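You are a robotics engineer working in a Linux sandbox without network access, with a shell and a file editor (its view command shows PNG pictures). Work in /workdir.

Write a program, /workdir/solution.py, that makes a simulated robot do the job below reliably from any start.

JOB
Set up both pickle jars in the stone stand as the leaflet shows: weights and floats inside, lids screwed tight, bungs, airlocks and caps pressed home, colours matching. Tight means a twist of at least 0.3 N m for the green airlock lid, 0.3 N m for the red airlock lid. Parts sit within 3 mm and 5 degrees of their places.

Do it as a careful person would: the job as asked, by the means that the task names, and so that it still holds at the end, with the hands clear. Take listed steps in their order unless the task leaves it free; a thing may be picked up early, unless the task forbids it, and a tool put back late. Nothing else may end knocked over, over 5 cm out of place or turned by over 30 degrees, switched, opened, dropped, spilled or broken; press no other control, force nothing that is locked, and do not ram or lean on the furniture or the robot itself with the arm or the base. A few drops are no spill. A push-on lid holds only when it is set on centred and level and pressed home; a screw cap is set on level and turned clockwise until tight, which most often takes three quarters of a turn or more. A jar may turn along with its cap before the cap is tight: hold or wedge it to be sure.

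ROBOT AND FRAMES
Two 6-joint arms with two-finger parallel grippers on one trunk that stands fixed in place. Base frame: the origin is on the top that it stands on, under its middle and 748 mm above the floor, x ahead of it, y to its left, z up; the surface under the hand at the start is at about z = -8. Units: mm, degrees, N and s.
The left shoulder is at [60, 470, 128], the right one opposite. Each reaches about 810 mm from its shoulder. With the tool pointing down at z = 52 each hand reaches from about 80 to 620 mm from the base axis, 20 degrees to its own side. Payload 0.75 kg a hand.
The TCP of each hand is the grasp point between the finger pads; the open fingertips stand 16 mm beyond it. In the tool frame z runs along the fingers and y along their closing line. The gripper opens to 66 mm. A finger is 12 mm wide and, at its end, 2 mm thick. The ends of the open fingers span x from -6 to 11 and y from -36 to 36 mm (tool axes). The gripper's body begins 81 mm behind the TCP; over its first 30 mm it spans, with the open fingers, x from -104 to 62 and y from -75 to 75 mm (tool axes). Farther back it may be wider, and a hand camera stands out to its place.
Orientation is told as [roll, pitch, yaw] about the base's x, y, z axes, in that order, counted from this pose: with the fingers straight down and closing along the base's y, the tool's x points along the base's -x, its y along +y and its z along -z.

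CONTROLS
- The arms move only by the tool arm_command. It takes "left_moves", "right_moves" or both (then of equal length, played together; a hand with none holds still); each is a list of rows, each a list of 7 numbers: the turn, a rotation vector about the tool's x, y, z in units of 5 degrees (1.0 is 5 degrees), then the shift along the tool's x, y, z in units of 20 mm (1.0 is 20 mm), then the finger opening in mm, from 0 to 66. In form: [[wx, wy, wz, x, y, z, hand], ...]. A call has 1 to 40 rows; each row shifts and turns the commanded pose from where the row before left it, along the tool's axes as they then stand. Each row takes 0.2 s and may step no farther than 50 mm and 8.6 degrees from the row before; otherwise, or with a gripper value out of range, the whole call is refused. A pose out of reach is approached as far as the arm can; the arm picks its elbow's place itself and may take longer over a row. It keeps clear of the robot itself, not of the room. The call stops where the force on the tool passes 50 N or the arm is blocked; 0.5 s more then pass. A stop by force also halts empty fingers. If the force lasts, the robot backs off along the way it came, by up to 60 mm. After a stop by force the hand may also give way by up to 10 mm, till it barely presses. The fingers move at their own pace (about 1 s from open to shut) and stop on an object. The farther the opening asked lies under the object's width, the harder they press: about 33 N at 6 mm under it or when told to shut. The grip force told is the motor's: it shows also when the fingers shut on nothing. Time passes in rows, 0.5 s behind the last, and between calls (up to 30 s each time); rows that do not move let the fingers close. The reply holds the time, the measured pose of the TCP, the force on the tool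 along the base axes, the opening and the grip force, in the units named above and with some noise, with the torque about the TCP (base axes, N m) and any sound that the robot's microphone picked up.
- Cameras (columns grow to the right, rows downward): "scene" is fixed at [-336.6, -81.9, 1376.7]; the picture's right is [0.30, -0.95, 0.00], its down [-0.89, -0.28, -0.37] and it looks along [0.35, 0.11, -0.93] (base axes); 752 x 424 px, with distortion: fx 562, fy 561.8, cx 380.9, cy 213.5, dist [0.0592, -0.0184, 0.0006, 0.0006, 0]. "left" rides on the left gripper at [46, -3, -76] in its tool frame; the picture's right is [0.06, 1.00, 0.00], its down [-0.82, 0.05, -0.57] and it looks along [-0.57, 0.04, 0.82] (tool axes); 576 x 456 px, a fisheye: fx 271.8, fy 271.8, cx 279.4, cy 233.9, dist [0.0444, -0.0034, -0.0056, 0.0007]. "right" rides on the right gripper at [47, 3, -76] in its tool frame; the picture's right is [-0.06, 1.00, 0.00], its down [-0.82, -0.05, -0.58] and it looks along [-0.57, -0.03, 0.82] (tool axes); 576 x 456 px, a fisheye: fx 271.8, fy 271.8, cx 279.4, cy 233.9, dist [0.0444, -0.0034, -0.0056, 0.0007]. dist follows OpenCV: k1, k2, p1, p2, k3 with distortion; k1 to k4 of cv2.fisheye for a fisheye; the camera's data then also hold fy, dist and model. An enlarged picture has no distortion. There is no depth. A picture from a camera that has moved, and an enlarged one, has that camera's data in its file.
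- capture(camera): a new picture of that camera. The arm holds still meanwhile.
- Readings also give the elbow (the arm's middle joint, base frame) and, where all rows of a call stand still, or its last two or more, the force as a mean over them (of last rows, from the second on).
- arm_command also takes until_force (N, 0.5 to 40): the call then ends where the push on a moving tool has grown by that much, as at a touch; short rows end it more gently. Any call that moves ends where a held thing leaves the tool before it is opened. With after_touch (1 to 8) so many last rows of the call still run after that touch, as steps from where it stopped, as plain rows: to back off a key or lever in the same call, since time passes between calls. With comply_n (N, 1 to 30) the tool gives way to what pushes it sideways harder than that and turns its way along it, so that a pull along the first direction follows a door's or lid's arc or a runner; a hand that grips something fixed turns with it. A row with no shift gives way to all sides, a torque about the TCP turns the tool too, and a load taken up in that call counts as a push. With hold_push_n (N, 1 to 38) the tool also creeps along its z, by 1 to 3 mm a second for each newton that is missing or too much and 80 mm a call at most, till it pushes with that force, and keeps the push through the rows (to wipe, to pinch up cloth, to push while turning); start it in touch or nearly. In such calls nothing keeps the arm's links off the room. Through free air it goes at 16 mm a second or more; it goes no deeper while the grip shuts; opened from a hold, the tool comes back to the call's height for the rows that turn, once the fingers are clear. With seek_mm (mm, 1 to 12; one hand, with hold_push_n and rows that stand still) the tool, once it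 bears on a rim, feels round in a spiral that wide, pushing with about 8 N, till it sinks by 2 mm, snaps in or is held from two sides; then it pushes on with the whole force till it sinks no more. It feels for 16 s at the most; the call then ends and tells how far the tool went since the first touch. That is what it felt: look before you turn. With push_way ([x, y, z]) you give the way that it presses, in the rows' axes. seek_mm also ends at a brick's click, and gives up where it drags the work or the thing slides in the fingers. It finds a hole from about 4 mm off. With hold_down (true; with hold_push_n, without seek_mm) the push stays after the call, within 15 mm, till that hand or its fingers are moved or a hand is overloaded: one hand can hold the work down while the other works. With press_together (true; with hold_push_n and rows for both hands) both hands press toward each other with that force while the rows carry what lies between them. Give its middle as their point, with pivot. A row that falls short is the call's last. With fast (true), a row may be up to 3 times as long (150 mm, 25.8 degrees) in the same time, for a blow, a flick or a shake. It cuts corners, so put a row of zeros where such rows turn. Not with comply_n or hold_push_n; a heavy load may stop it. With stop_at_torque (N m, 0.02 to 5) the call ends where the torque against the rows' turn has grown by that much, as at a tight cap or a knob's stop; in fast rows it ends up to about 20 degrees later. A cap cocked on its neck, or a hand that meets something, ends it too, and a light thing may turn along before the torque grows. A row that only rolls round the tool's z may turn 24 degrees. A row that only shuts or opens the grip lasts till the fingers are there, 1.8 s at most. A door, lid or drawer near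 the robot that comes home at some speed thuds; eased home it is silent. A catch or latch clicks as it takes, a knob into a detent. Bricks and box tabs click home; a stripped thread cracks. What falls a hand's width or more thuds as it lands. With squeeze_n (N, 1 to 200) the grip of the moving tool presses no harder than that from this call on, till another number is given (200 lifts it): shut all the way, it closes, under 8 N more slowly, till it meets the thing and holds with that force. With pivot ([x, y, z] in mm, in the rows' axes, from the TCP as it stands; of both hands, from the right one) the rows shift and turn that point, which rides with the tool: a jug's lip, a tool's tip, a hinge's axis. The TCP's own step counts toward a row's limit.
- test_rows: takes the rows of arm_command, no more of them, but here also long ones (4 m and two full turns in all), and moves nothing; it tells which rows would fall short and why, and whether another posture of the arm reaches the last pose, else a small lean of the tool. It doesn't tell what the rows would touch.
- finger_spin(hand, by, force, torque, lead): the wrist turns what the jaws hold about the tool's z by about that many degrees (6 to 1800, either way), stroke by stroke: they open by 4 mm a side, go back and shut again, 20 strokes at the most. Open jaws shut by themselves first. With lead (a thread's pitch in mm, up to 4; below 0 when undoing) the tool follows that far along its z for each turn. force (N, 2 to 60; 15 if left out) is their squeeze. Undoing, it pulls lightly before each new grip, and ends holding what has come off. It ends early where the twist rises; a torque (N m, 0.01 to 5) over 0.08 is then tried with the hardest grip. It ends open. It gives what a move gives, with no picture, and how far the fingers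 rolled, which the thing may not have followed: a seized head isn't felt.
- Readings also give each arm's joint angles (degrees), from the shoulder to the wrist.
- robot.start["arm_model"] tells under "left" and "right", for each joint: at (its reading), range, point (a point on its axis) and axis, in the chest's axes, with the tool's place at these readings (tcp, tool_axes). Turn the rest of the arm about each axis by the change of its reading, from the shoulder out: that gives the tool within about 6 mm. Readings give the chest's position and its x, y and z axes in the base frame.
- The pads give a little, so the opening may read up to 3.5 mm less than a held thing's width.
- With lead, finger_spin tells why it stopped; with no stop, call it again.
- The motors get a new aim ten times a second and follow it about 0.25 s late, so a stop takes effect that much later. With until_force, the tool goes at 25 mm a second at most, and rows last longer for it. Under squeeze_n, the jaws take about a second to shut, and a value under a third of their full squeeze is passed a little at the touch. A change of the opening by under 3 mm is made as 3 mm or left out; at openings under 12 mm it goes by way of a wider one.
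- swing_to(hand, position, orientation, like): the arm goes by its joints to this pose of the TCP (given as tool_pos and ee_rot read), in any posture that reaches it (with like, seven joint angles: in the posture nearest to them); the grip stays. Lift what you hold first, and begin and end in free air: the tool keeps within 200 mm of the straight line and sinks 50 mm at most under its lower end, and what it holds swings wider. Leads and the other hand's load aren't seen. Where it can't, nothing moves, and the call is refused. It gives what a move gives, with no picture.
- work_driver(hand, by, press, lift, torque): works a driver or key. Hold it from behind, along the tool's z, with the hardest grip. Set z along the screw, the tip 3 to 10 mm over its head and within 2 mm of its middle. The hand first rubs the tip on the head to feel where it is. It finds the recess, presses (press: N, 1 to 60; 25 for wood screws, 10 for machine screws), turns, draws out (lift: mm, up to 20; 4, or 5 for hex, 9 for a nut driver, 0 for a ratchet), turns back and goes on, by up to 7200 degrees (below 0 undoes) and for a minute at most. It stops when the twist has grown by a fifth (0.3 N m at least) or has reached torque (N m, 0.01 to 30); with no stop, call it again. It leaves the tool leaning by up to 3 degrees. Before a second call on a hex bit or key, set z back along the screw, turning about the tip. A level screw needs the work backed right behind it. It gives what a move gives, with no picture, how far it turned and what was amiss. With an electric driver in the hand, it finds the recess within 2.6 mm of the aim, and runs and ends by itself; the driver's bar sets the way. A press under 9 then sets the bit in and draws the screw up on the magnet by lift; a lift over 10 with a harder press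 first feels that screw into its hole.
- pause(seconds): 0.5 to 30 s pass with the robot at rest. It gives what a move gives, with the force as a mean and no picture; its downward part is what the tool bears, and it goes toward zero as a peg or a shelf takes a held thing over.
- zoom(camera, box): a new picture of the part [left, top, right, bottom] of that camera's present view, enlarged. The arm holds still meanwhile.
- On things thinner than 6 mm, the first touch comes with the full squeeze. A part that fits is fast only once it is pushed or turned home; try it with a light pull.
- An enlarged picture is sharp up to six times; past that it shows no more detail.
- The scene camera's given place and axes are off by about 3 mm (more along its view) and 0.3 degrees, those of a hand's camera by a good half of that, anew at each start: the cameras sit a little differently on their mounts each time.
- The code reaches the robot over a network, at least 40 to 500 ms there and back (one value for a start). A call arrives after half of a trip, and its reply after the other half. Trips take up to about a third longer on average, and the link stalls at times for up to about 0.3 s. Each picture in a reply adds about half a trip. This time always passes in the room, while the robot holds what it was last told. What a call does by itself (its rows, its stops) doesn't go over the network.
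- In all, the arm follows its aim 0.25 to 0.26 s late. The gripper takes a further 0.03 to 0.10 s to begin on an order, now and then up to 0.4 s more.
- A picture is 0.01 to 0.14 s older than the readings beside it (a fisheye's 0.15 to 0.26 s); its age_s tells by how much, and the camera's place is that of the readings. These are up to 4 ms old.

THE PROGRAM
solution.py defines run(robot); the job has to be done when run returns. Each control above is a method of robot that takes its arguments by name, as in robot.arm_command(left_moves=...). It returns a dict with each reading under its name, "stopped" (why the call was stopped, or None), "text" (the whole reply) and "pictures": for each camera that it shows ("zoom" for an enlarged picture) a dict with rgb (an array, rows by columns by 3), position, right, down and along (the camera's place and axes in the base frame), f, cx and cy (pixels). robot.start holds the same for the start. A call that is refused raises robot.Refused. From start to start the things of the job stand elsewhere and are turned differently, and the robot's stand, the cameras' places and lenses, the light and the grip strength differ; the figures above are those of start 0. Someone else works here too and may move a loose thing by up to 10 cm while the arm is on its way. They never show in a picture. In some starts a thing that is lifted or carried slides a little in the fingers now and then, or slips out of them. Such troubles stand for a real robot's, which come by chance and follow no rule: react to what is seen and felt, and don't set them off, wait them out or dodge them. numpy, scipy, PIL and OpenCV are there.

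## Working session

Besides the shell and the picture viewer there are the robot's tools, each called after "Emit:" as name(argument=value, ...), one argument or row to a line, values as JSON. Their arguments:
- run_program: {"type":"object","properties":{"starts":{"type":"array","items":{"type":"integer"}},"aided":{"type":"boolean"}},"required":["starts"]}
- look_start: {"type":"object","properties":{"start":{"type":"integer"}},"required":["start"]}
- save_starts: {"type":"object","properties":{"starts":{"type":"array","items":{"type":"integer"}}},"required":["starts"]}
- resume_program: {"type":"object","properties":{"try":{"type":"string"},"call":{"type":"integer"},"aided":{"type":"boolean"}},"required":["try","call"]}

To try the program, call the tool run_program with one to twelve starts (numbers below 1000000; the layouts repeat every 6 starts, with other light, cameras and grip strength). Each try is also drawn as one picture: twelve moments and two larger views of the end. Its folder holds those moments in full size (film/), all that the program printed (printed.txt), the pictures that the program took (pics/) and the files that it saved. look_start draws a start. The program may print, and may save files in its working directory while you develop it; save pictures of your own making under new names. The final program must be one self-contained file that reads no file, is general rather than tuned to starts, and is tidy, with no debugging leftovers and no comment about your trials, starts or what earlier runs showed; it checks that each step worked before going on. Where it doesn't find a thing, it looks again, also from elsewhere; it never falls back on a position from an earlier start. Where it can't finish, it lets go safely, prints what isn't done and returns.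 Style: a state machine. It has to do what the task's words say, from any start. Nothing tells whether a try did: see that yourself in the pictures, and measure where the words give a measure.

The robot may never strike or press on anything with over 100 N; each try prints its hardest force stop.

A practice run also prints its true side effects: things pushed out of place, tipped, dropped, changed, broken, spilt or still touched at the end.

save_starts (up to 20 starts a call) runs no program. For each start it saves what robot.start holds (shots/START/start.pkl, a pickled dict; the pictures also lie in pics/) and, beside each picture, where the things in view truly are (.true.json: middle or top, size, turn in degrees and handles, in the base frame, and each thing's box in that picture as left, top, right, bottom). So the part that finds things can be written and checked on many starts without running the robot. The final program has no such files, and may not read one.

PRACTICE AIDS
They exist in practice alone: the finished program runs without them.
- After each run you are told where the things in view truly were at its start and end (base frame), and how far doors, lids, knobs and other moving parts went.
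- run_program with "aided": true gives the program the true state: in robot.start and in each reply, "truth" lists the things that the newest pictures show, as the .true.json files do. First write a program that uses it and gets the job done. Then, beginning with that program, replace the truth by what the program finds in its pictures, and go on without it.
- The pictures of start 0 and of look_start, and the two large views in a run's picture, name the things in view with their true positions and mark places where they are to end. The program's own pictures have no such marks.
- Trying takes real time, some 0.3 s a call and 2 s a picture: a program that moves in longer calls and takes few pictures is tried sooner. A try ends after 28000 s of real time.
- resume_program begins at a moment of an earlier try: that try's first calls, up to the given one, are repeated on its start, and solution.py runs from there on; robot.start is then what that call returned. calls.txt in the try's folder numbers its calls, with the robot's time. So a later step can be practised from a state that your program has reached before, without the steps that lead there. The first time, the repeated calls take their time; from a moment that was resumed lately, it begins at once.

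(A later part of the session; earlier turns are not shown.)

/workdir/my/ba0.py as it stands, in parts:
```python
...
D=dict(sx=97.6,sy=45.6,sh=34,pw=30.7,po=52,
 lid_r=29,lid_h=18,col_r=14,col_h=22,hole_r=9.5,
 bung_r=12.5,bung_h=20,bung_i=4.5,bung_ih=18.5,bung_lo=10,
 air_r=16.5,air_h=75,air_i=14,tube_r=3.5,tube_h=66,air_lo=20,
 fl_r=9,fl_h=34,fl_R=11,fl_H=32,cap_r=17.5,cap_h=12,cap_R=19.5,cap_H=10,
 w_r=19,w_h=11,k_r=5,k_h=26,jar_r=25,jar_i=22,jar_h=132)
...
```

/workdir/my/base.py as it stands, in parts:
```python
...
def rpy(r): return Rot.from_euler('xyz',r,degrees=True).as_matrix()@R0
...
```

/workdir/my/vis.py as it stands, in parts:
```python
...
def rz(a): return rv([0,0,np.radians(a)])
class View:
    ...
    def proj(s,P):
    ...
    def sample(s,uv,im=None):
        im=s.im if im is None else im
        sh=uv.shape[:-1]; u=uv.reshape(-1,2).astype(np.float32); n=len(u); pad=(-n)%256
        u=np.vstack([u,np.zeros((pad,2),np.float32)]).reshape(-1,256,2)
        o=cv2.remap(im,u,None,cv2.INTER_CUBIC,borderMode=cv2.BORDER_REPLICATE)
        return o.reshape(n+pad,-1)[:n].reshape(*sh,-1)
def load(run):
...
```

View /workdir/my/m.png

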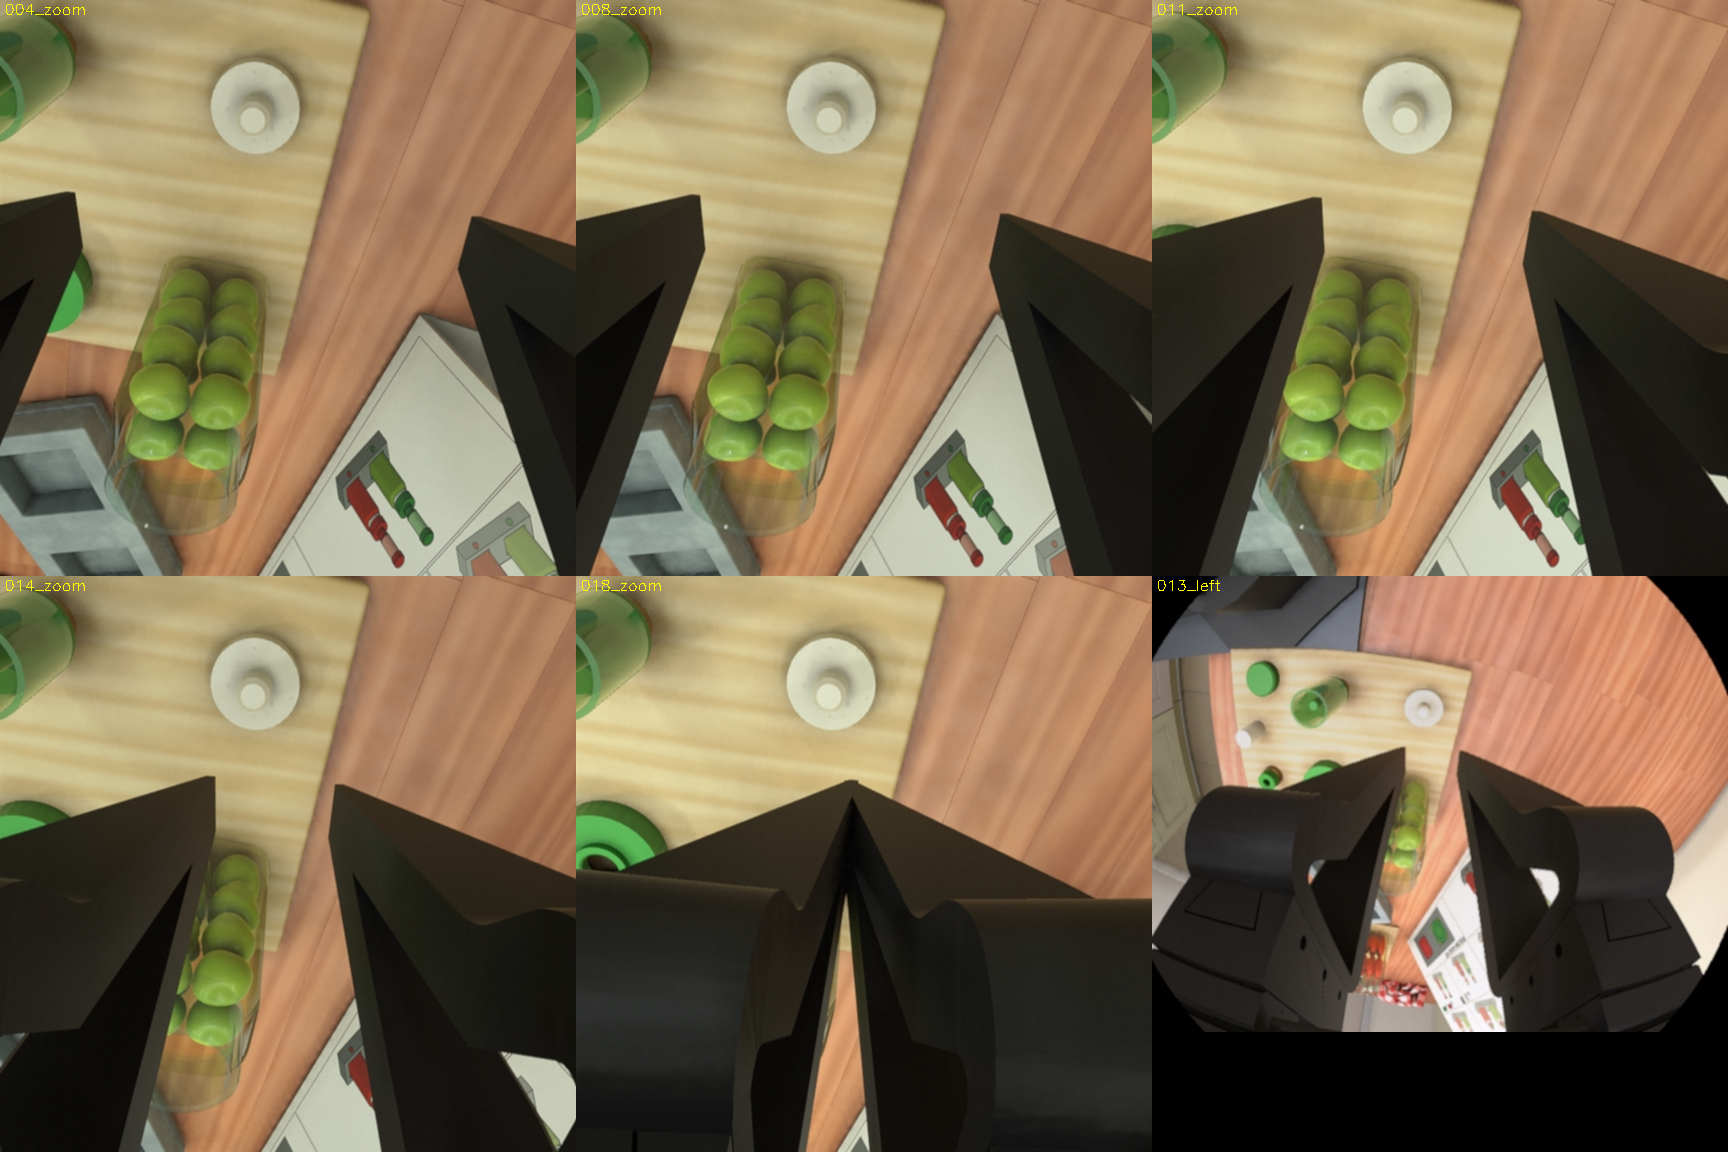

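```bash
cd /workdir; cat > my/fing.py <<'E'
import sys; sys.path.insert(0,'my')
from vis import *
from base import rpy
from scipy.optimize import least_squares
np.set_printoptions(suppress=True,linewidth=200,precision=2)
log,V=load('runs/006_start2')
Z=[v for v in V if v.zoom]; F=[v for v in V if not v.zoom]
def tri(obs,VV):
    def f(X):
        r=[]
        for k,s,uv in obs:
            v=VV[k]; p=np.array(v.read['left_tool_pos']); R=rpy(v.read['left_ee_rot']); o=v.read['left_opening']
            r+=list(v.proj(p+R@np.array([X[0],X[3]*(len(set(a[1] for a in obs))>1)+s*(o/2+X[1]),X[2]]))-uv)
        return r
    r=least_squares(f,[0,0,0,0.]); return r.x,np.abs(r.fun).max()
print([v.read['left_opening'] for v in Z])
print('A',tri([(0,-1,(75,193)),(1,-1,(124,196)),(2,-1,(169,198)),(3,-1,(215,201)),(0,1,(472,217)),(3,1,(335,209))],Z))
print('B',tri([(0,-1,(82,248)),(1,-1,(129,250)),(2,-1,(172,252)),(3,-1,(215,255)),(0,1,(458,269)),(3,1,(329,262))],Z))
print('C',tri([(0,-1,(35,278)),(1,-1,(89,282)),(2,-1,(141,285)),(3,-1,(192,287)),(0,1,(506,304)),(3,1,(353,297))],Z))
v=V[0]; p=np.array(v.read['left_tool_pos']); R=rpy(v.read['left_ee_rot']); print((v.t-p)@R, (R.T@v.R).T)
im=[cv2.resize((255*(v.rgb[:,:,::-1]/255.)**.55).astype(np.uint8),None,fx=1.5,fy=1.5,interpolation=cv2.INTER_CUBIC) for v in (F[0],F[2],F[3],F[4])]
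cv2.imwrite('my/m.png',np.vstack([np.hstack(im[:2]),np.hstack(im[2:])]))
E
python3 my/fing.py
```

```text
[66.0, 50.0, 35.0, 20.0, 0.0]
A (array([ 9.02, -0.05, 16.98,  0.6 ]), np.float64(1.8764473098557062))
B (array([-0.83, -0.05, 16.94,  0.66]), np.float64(1.6853158296841286))
C (array([ 2.61,  1.9 , -0.48,  0.59]), np.float64(2.8662184940363886))
[ 47.35  -2.51 -76.64] [[ 0.06  1.   -0.  ]
 [-0.82  0.05 -0.57]
 [-0.57  0.03  0.82]]
```

View /workdir/my/m.png

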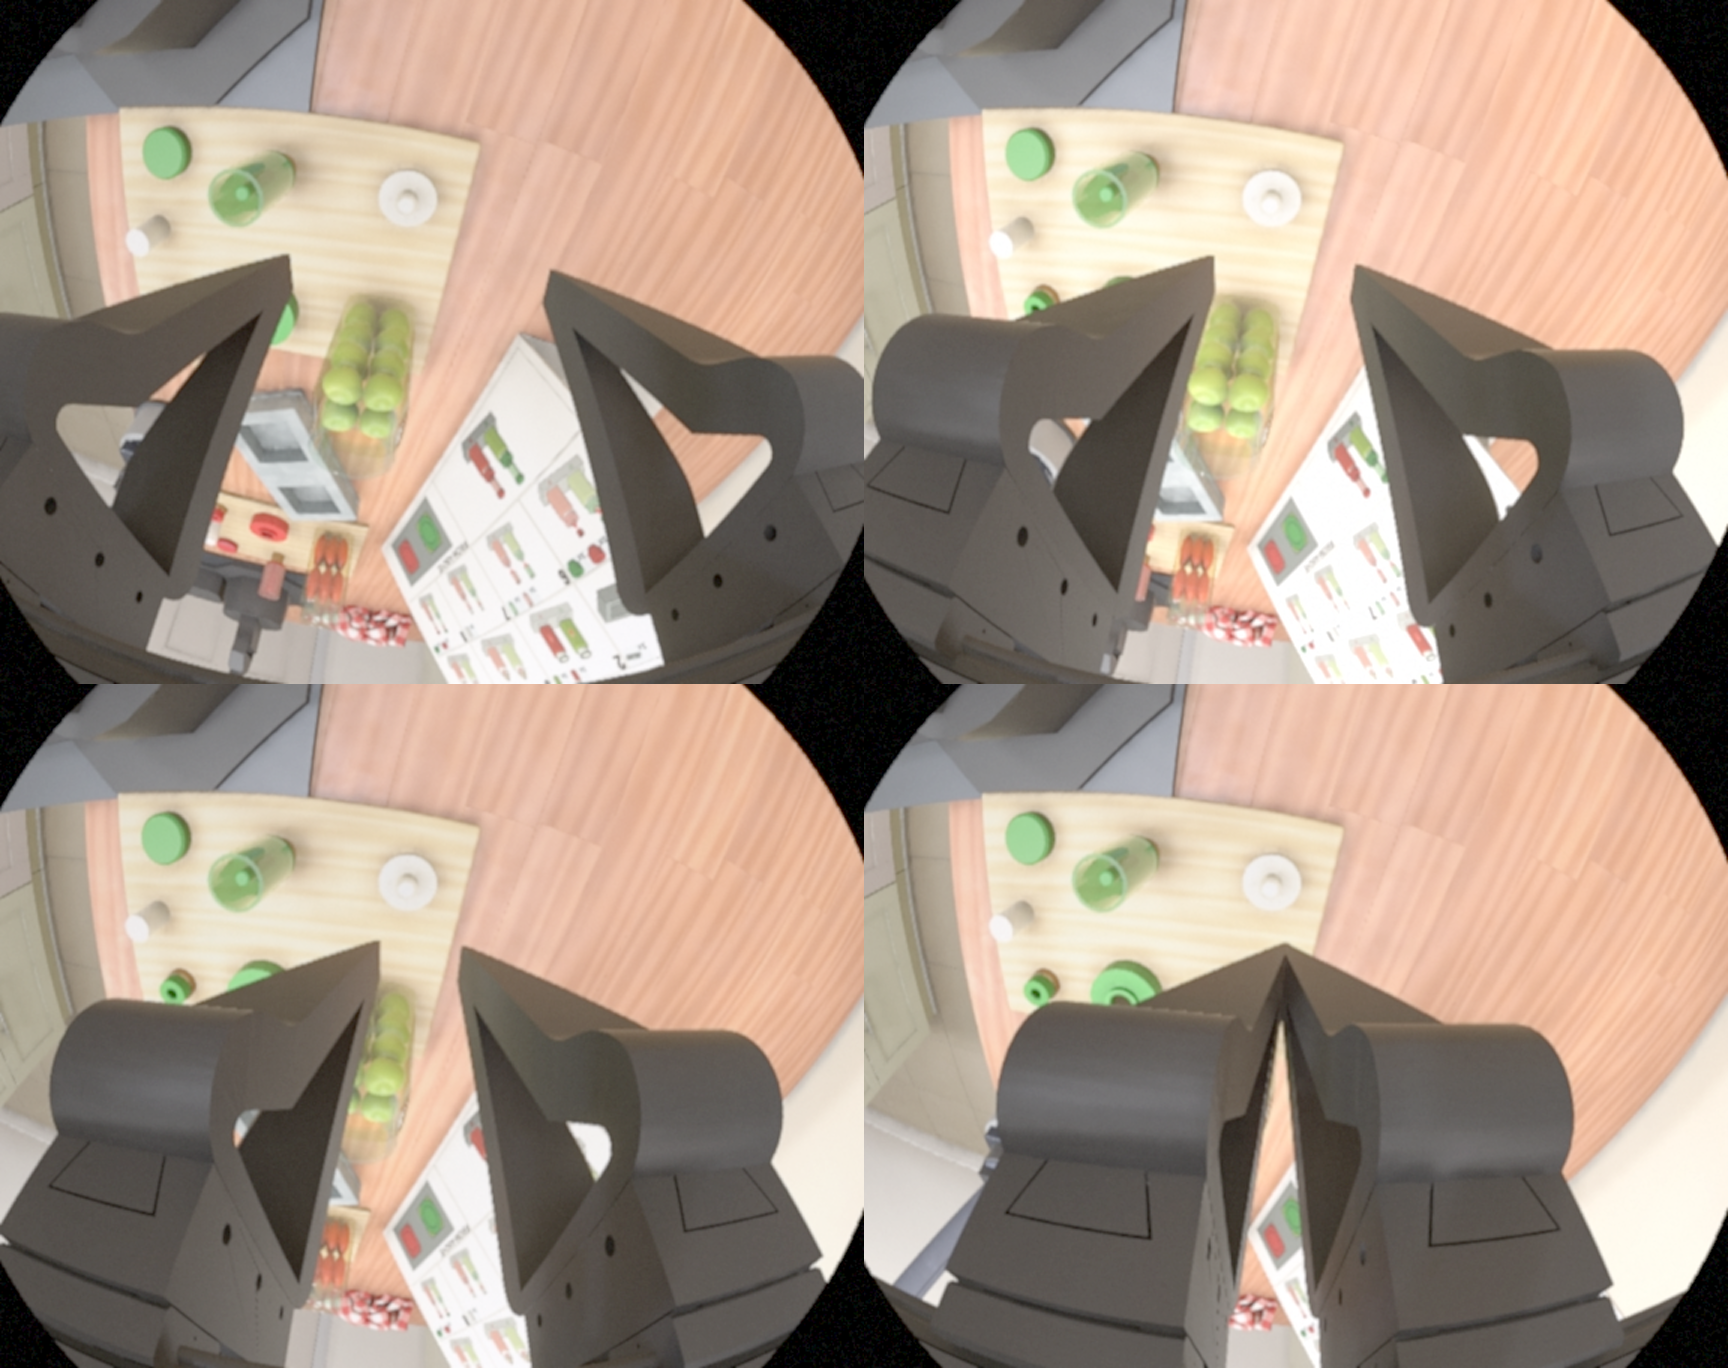

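```bash
cd /workdir; cat > my/fing2.py <<'E'
import sys; sys.path.insert(0,'my')
from vis import *
from base import rpy
from scipy.optimize import least_squares
np.set_printoptions(suppress=True,linewidth=200,precision=2)
log,V=load('runs/006_start2')
Z=[v for v in V if v.zoom]; F=[v for v in V if not v.zoom]
def loc(v,h,read):
    p=np.array(read[h+'_tool_pos']); R=rpy(read[h+'_ee_rot']); v.t=(v.t-p)@R; v.R=R.T@v.R; v.o=read[h+'_opening']
for v in V: loc(v,'left',v.read)
def W(X,s,o,y0=.6): return np.array([X[0],y0+s*(o/2+X[1]),X[2]])
px=lambda u:(np.array(u)+.5)/1.5-.5
obs=[(0,-1,(190,592)),(2,-1,(276,602)),(3,-1,(313,610)),(0,1,(625,606)),(2,1,(547,613)),(3,1,(510,617))]
r=least_squares(lambda X:np.concatenate([F[k].proj(W(X,s,F[k].o))-px(u) for k,s,u in obs]),[0,0,-50.]); print('D',r.x,abs(r.fun).max())
obs=[(0,-1,(63,321)),(3,-1,(205,316)),(4,-1,(296,315)),(0,1,(768,358)),(3,1,(645,344))]
A=np.array([9,1.5,17])
def f(X):
    E=np.array([X[0],X[1],-30]); return np.concatenate([F[k].proj(W(A+(E-A)*X[2+i],s,F[k].o))-px(u) for i,(k,s,u) in enumerate(obs)])
r=least_squares(f,[12,20,1,1,1,1,1.]); print('E',r.x,abs(r.fun).max())
E
python3 my/fing2.py
```

```text
D [-23.45   6.38 -53.52] 3.6109608914898956
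E [20.54 15.89  1.18  1.13  1.07  1.17  1.15] 1.9286925874066299
```

```bash
cd /workdir
cat > my/t.py <<'E'
import sys; sys.path.insert(0,'my')
from ba0 import *
V,B,D1=pickle.load(open('my/ba1.pkl','rb')); D.update(D1)
rows=[]
for nm,fs in (('green tomato jar',('094','097')),('red pepper jar',('189','192'))):
  b=[b for b in B if b.name==nm][0]
  for f in fs:
    v=[v for v in V if f+'_zoom' in v.file][0]; ims=[]
    for z in (132,112,106,0):
        g=(np.arange(400)-199.5)/5; X,Y=np.meshgrid(g,-g)
        P=np.stack([X,Y,0*X+z],-1)@rz(b.yaw).T+b.p
        im=np.clip(v.sample(v.proj(P),v.rgb.astype(np.float32))*1.3,0,255).astype(np.uint8)[:,:,::-1].copy()
        for a in np.arange(0,360,15):
            if z==132:
                for r in (25,22): cv2.circle(im,(int(199.5+5*r*np.cos(np.radians(a))+.5),int(199.5+5*r*np.sin(np.radians(a))+.5)),1,(255,0,255),-1)
        if z!=132:
            for k in range(-20,21,5):
                for p in ((k,29),(k,-29),(29,k),(-29,k)): cv2.circle(im,(200+5*p[0],200+5*p[1]),1,(255,0,255),-1)
        ims.append(im)
    rows.append(np.hstack(ims))
cv2.imwrite('my/m.png',np.vstack(rows))
E
python3 my/t.py
```

```text
(no output)
```

View /workdir/my/m.png

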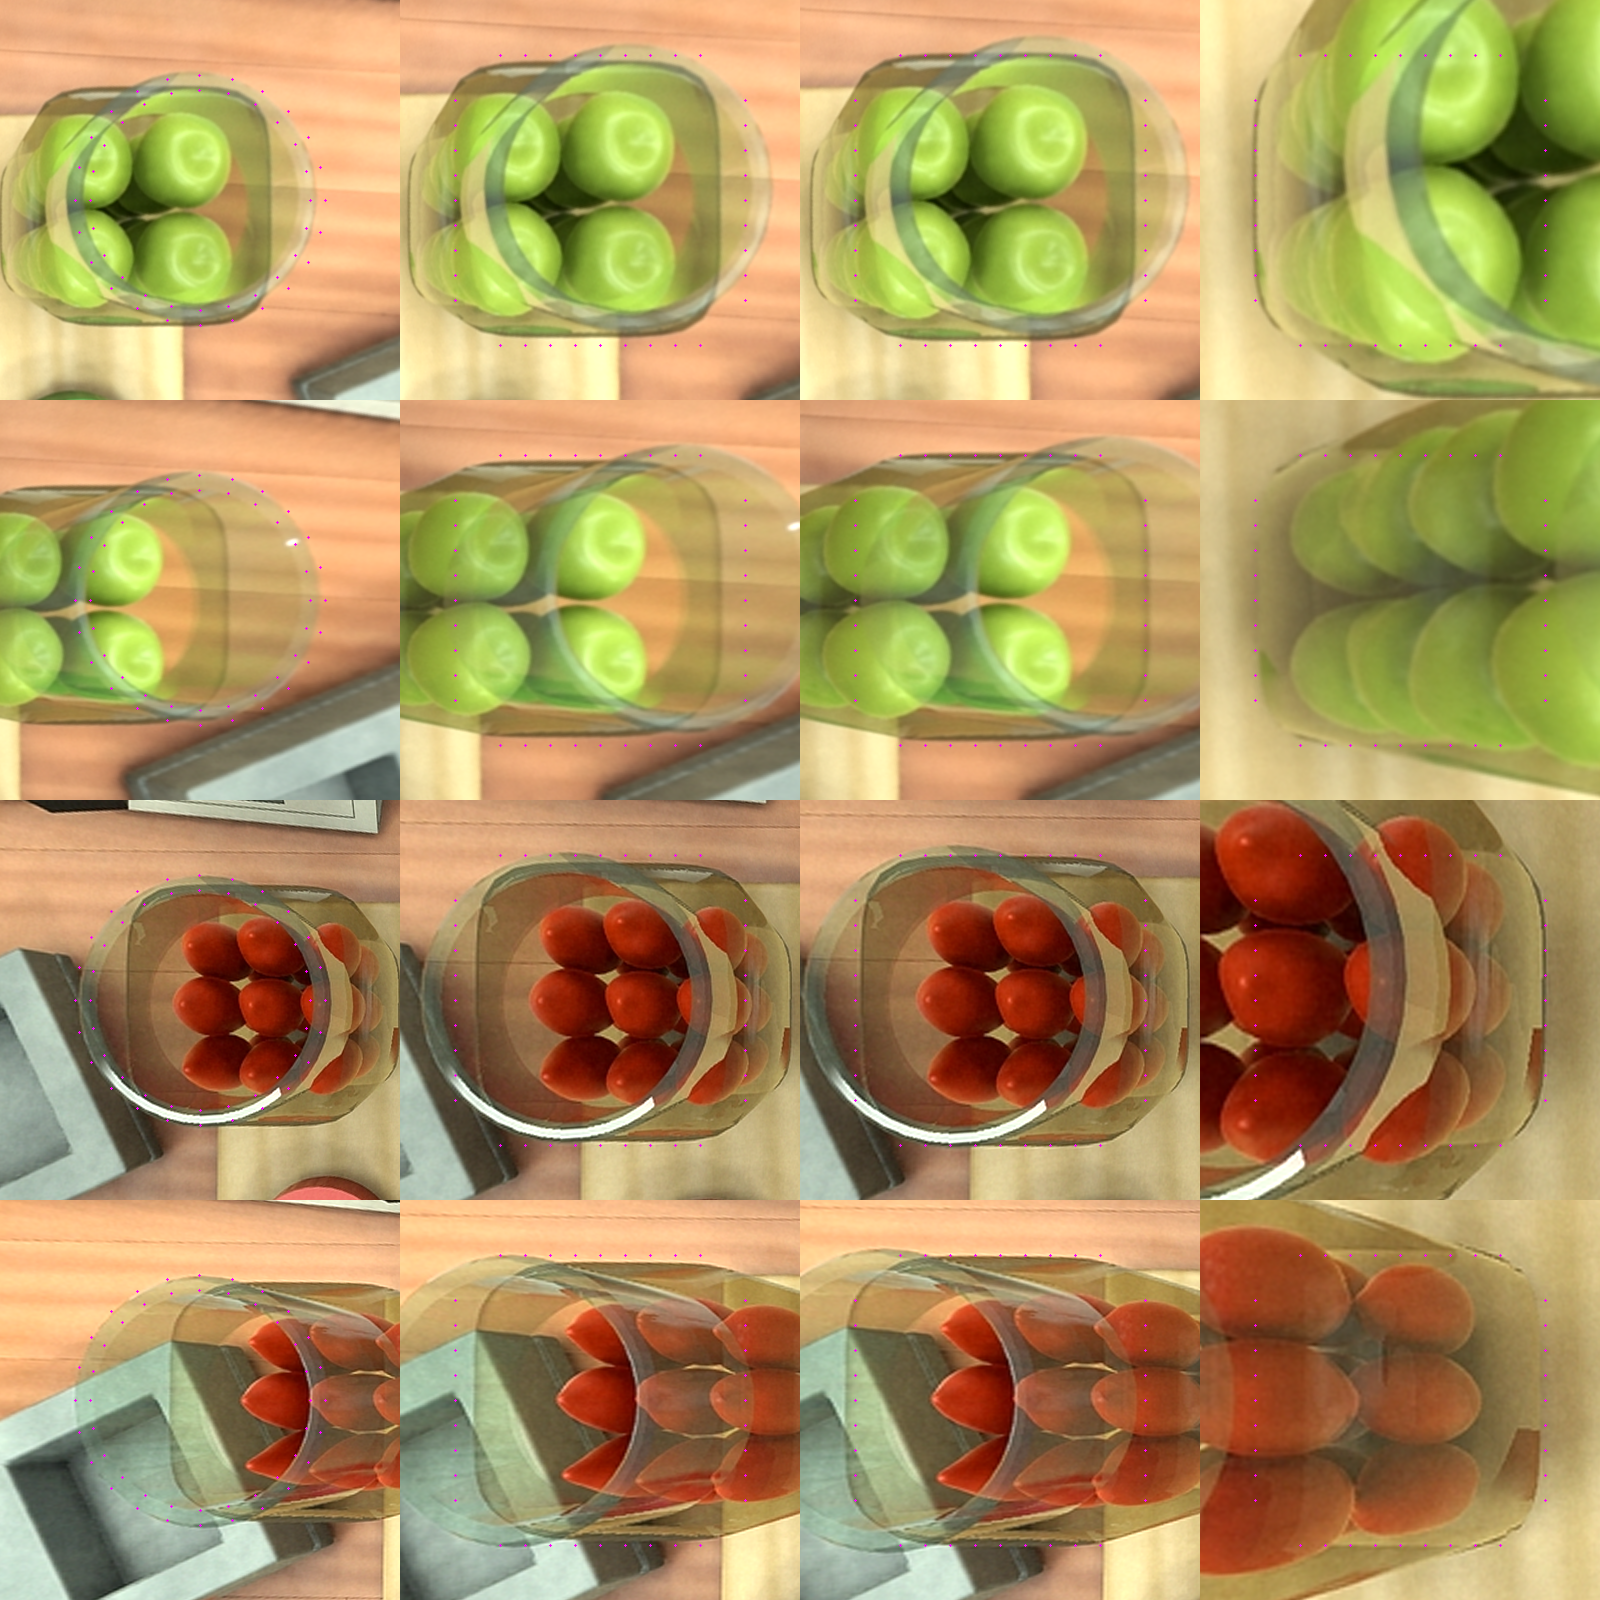

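```bash
cd /workdir && ls -la . my runs && cat my/base.py
```

```text
.:
total 36
drwxr-xr-x  7 agent agent 4096 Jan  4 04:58 .
drwxr-xr-x 22 root  root  4096 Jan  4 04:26 ..
drwxr-xr-x  2 agent agent 4096 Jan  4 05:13 my
drwxr-xr-x  2 agent agent 4096 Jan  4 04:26 pics
drwxr-xr-x  8 agent agent 4096 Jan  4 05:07 runs
drwxr-xr-x 22 agent agent 4096 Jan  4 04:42 shots
-rw-r--r--  1 agent agent 3937 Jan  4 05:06 solution.py
drwxr-xr-x  3 agent agent 4096 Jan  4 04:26 start0

my:
total 706008
drwxr-xr-x 2 agent agent      4096 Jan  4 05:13 .
drwxr-xr-x 7 agent agent      4096 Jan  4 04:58 ..
-rw-r--r-- 1 agent agent 300384647 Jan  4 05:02 ba.pkl
-rw-r--r-- 1 agent agent      8448 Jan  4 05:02 ba0.py
-rw-r--r-- 1 agent agent 407964878 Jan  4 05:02 ba1.pkl
-rw-r--r-- 1 agent agent       672 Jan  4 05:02 ba1.py
-rw-r--r-- 1 agent agent      2300 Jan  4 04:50 base.py
-rw-r--r-- 1 agent agent      1387 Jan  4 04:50 e1.py
-rw-r--r-- 1 agent agent      1987 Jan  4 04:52 e2.py
-rw-r--r-- 1 agent agent      1637 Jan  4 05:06 e3.py
-rw-r--r-- 1 agent agent      1366 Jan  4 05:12 fing.py
-rw-r--r-- 1 agent agent      1100 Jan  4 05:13 fing2.py
-rw-r--r-- 1 agent agent      2061 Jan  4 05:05 fr.py
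-rw-r--r-- 1 agent agent      1201 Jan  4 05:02 kin.py
-rw-r--r-- 1 agent agent      3232 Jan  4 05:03 kin2.py
-rw-r--r-- 1 agent agent   3177964 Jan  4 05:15 m.png
-rw-r--r-- 1 agent agent   2184909 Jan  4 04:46 m2.png
-rw-r--r-- 1 agent agent       613 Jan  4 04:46 mont.py
-rw-r--r-- 1 agent agent       823 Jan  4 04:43 sheet.py
-rw-r--r-- 1 agent agent   3054551 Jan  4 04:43 sheet0.png
-rw-r--r-- 1 agent agent   3038443 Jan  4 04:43 sheet1.png
-rw-r--r-- 1 agent agent   3054614 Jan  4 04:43 sheet2.png
-rw-r--r-- 1 agent agent      1033 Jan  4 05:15 t.py
-rw-r--r-- 1 agent agent      2684 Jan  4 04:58 vis.py

runs:
total 32
drwxr-xr-x 8 agent agent 4096 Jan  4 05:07 .
drwxr-xr-x 7 agent agent 4096 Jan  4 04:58 ..
drwxr-xr-x 3 agent agent 4096 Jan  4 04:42 002_start1
drwxr-xr-x 4 agent agent 4096 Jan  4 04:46 003_start2
drwxr-xr-x 4 agent agent 4096 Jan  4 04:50 004_start2
drwxr-xr-x 4 agent agent 4096 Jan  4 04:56 005_start2
drwxr-xr-x 4 agent agent 4096 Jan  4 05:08 006_start2
drwxr-xr-x 4 agent agent 4096 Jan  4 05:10 006_start8
import numpy as np, json, pickle, time
from scipy.spatial.transform import Rotation as Rot
R0=np.diag([-1.,1,-1])
def rpy(r): return Rot.from_euler('xyz',r,degrees=True).as_matrix()@R0
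def to_rpy(R): return Rot.from_matrix(R@R0).as_euler('xyz',degrees=True)
LOG=[]
class Rob:
    def __init__(s,robot):
        s.r=robot; s.last=robot.start; s.truth=robot.start.get('truth')
        s.cmd={h:(np.array(s.last[h+'_tool_pos']),rpy(s.last[h+'_ee_rot'])) for h in ('left','right')}
        s.open={h:66 for h in ('left','right')}
        s.n=0
        LOG.append(('start',{},robot.start))
    def call(s,name,**kw):
        t=time.time()
        r=getattr(s.r,name)(**kw); s.n+=1
        if 'left_tool_pos' in r: s.last=r
        LOG.append((name,kw,r)); s.dt=time.time()-t
        return r
    def pose(s,h): return np.array(s.last[h+'_tool_pos']),rpy(s.last[h+'_ee_rot'])
    def rows(s,h,p,R,step=30,ang=8,op=None,n=None):
        p0,Ra=s.cmd[h]; op=s.open[h] if op is None else op
        w=Rot.from_matrix(Ra.T@R).as_rotvec()
        n=n or max(1,int(np.ceil(max(np.linalg.norm(p-p0)/step,np.degrees(np.linalg.norm(w))/ang))))
        out=[]
        for i in range(n):
            Ri=Ra@Rot.from_rotvec(w*i/n).as_matrix()
            out.append([*map(float,np.degrees(w/n)/5),*map(float,Ri.T@(p-p0)/n/20),float(op)])
        s.cmd[h]=(np.array(p,float),R); s.open[h]=op
        return out
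    def go(s,h,p,r=None,step=30,op=None,tail=0,**kw):
        R=s.cmd[h][1] if r is None else rpy(r)
        rows=s.rows(h,np.array(p,float),R,step=step,op=op)
        rows+=[[0,0,0,0,0,0,float(s.open[h])]]*tail
        res=s.call('arm_command',**{h+'_moves':rows},**kw)
        s.show(h,res); return res
    def show(s,h,res):
        p,R=s.pose(h)
        print(s.n,h,'t',res['clock'],'cmd',s.cmd[h][0].round(1),to_rpy(s.cmd[h][1]).round(1),'err',(p-s.cmd[h][0]).round(1),(to_rpy(R)-to_rpy(s.cmd[h][1])).round(1),'F',res[h+'_contact_force'],'T',res[h+'_ft_torque'],'op',res[h+'_opening'],res[h+'_grasp_force'],'stop',res['stopped'],list(res.get('pictures',{})),'%.1fs'%s.dt)
def save():
    out=[]
    for n,kw,r in LOG:
        r=dict(r); r['pictures']={c:{k:v for k,v in p.items() if k!='rgb'} for c,p in r.get('pictures',{}).items()}
        out.append((n,kw,r))
    pickle.dump(out,open('log.pkl','wb'))
```

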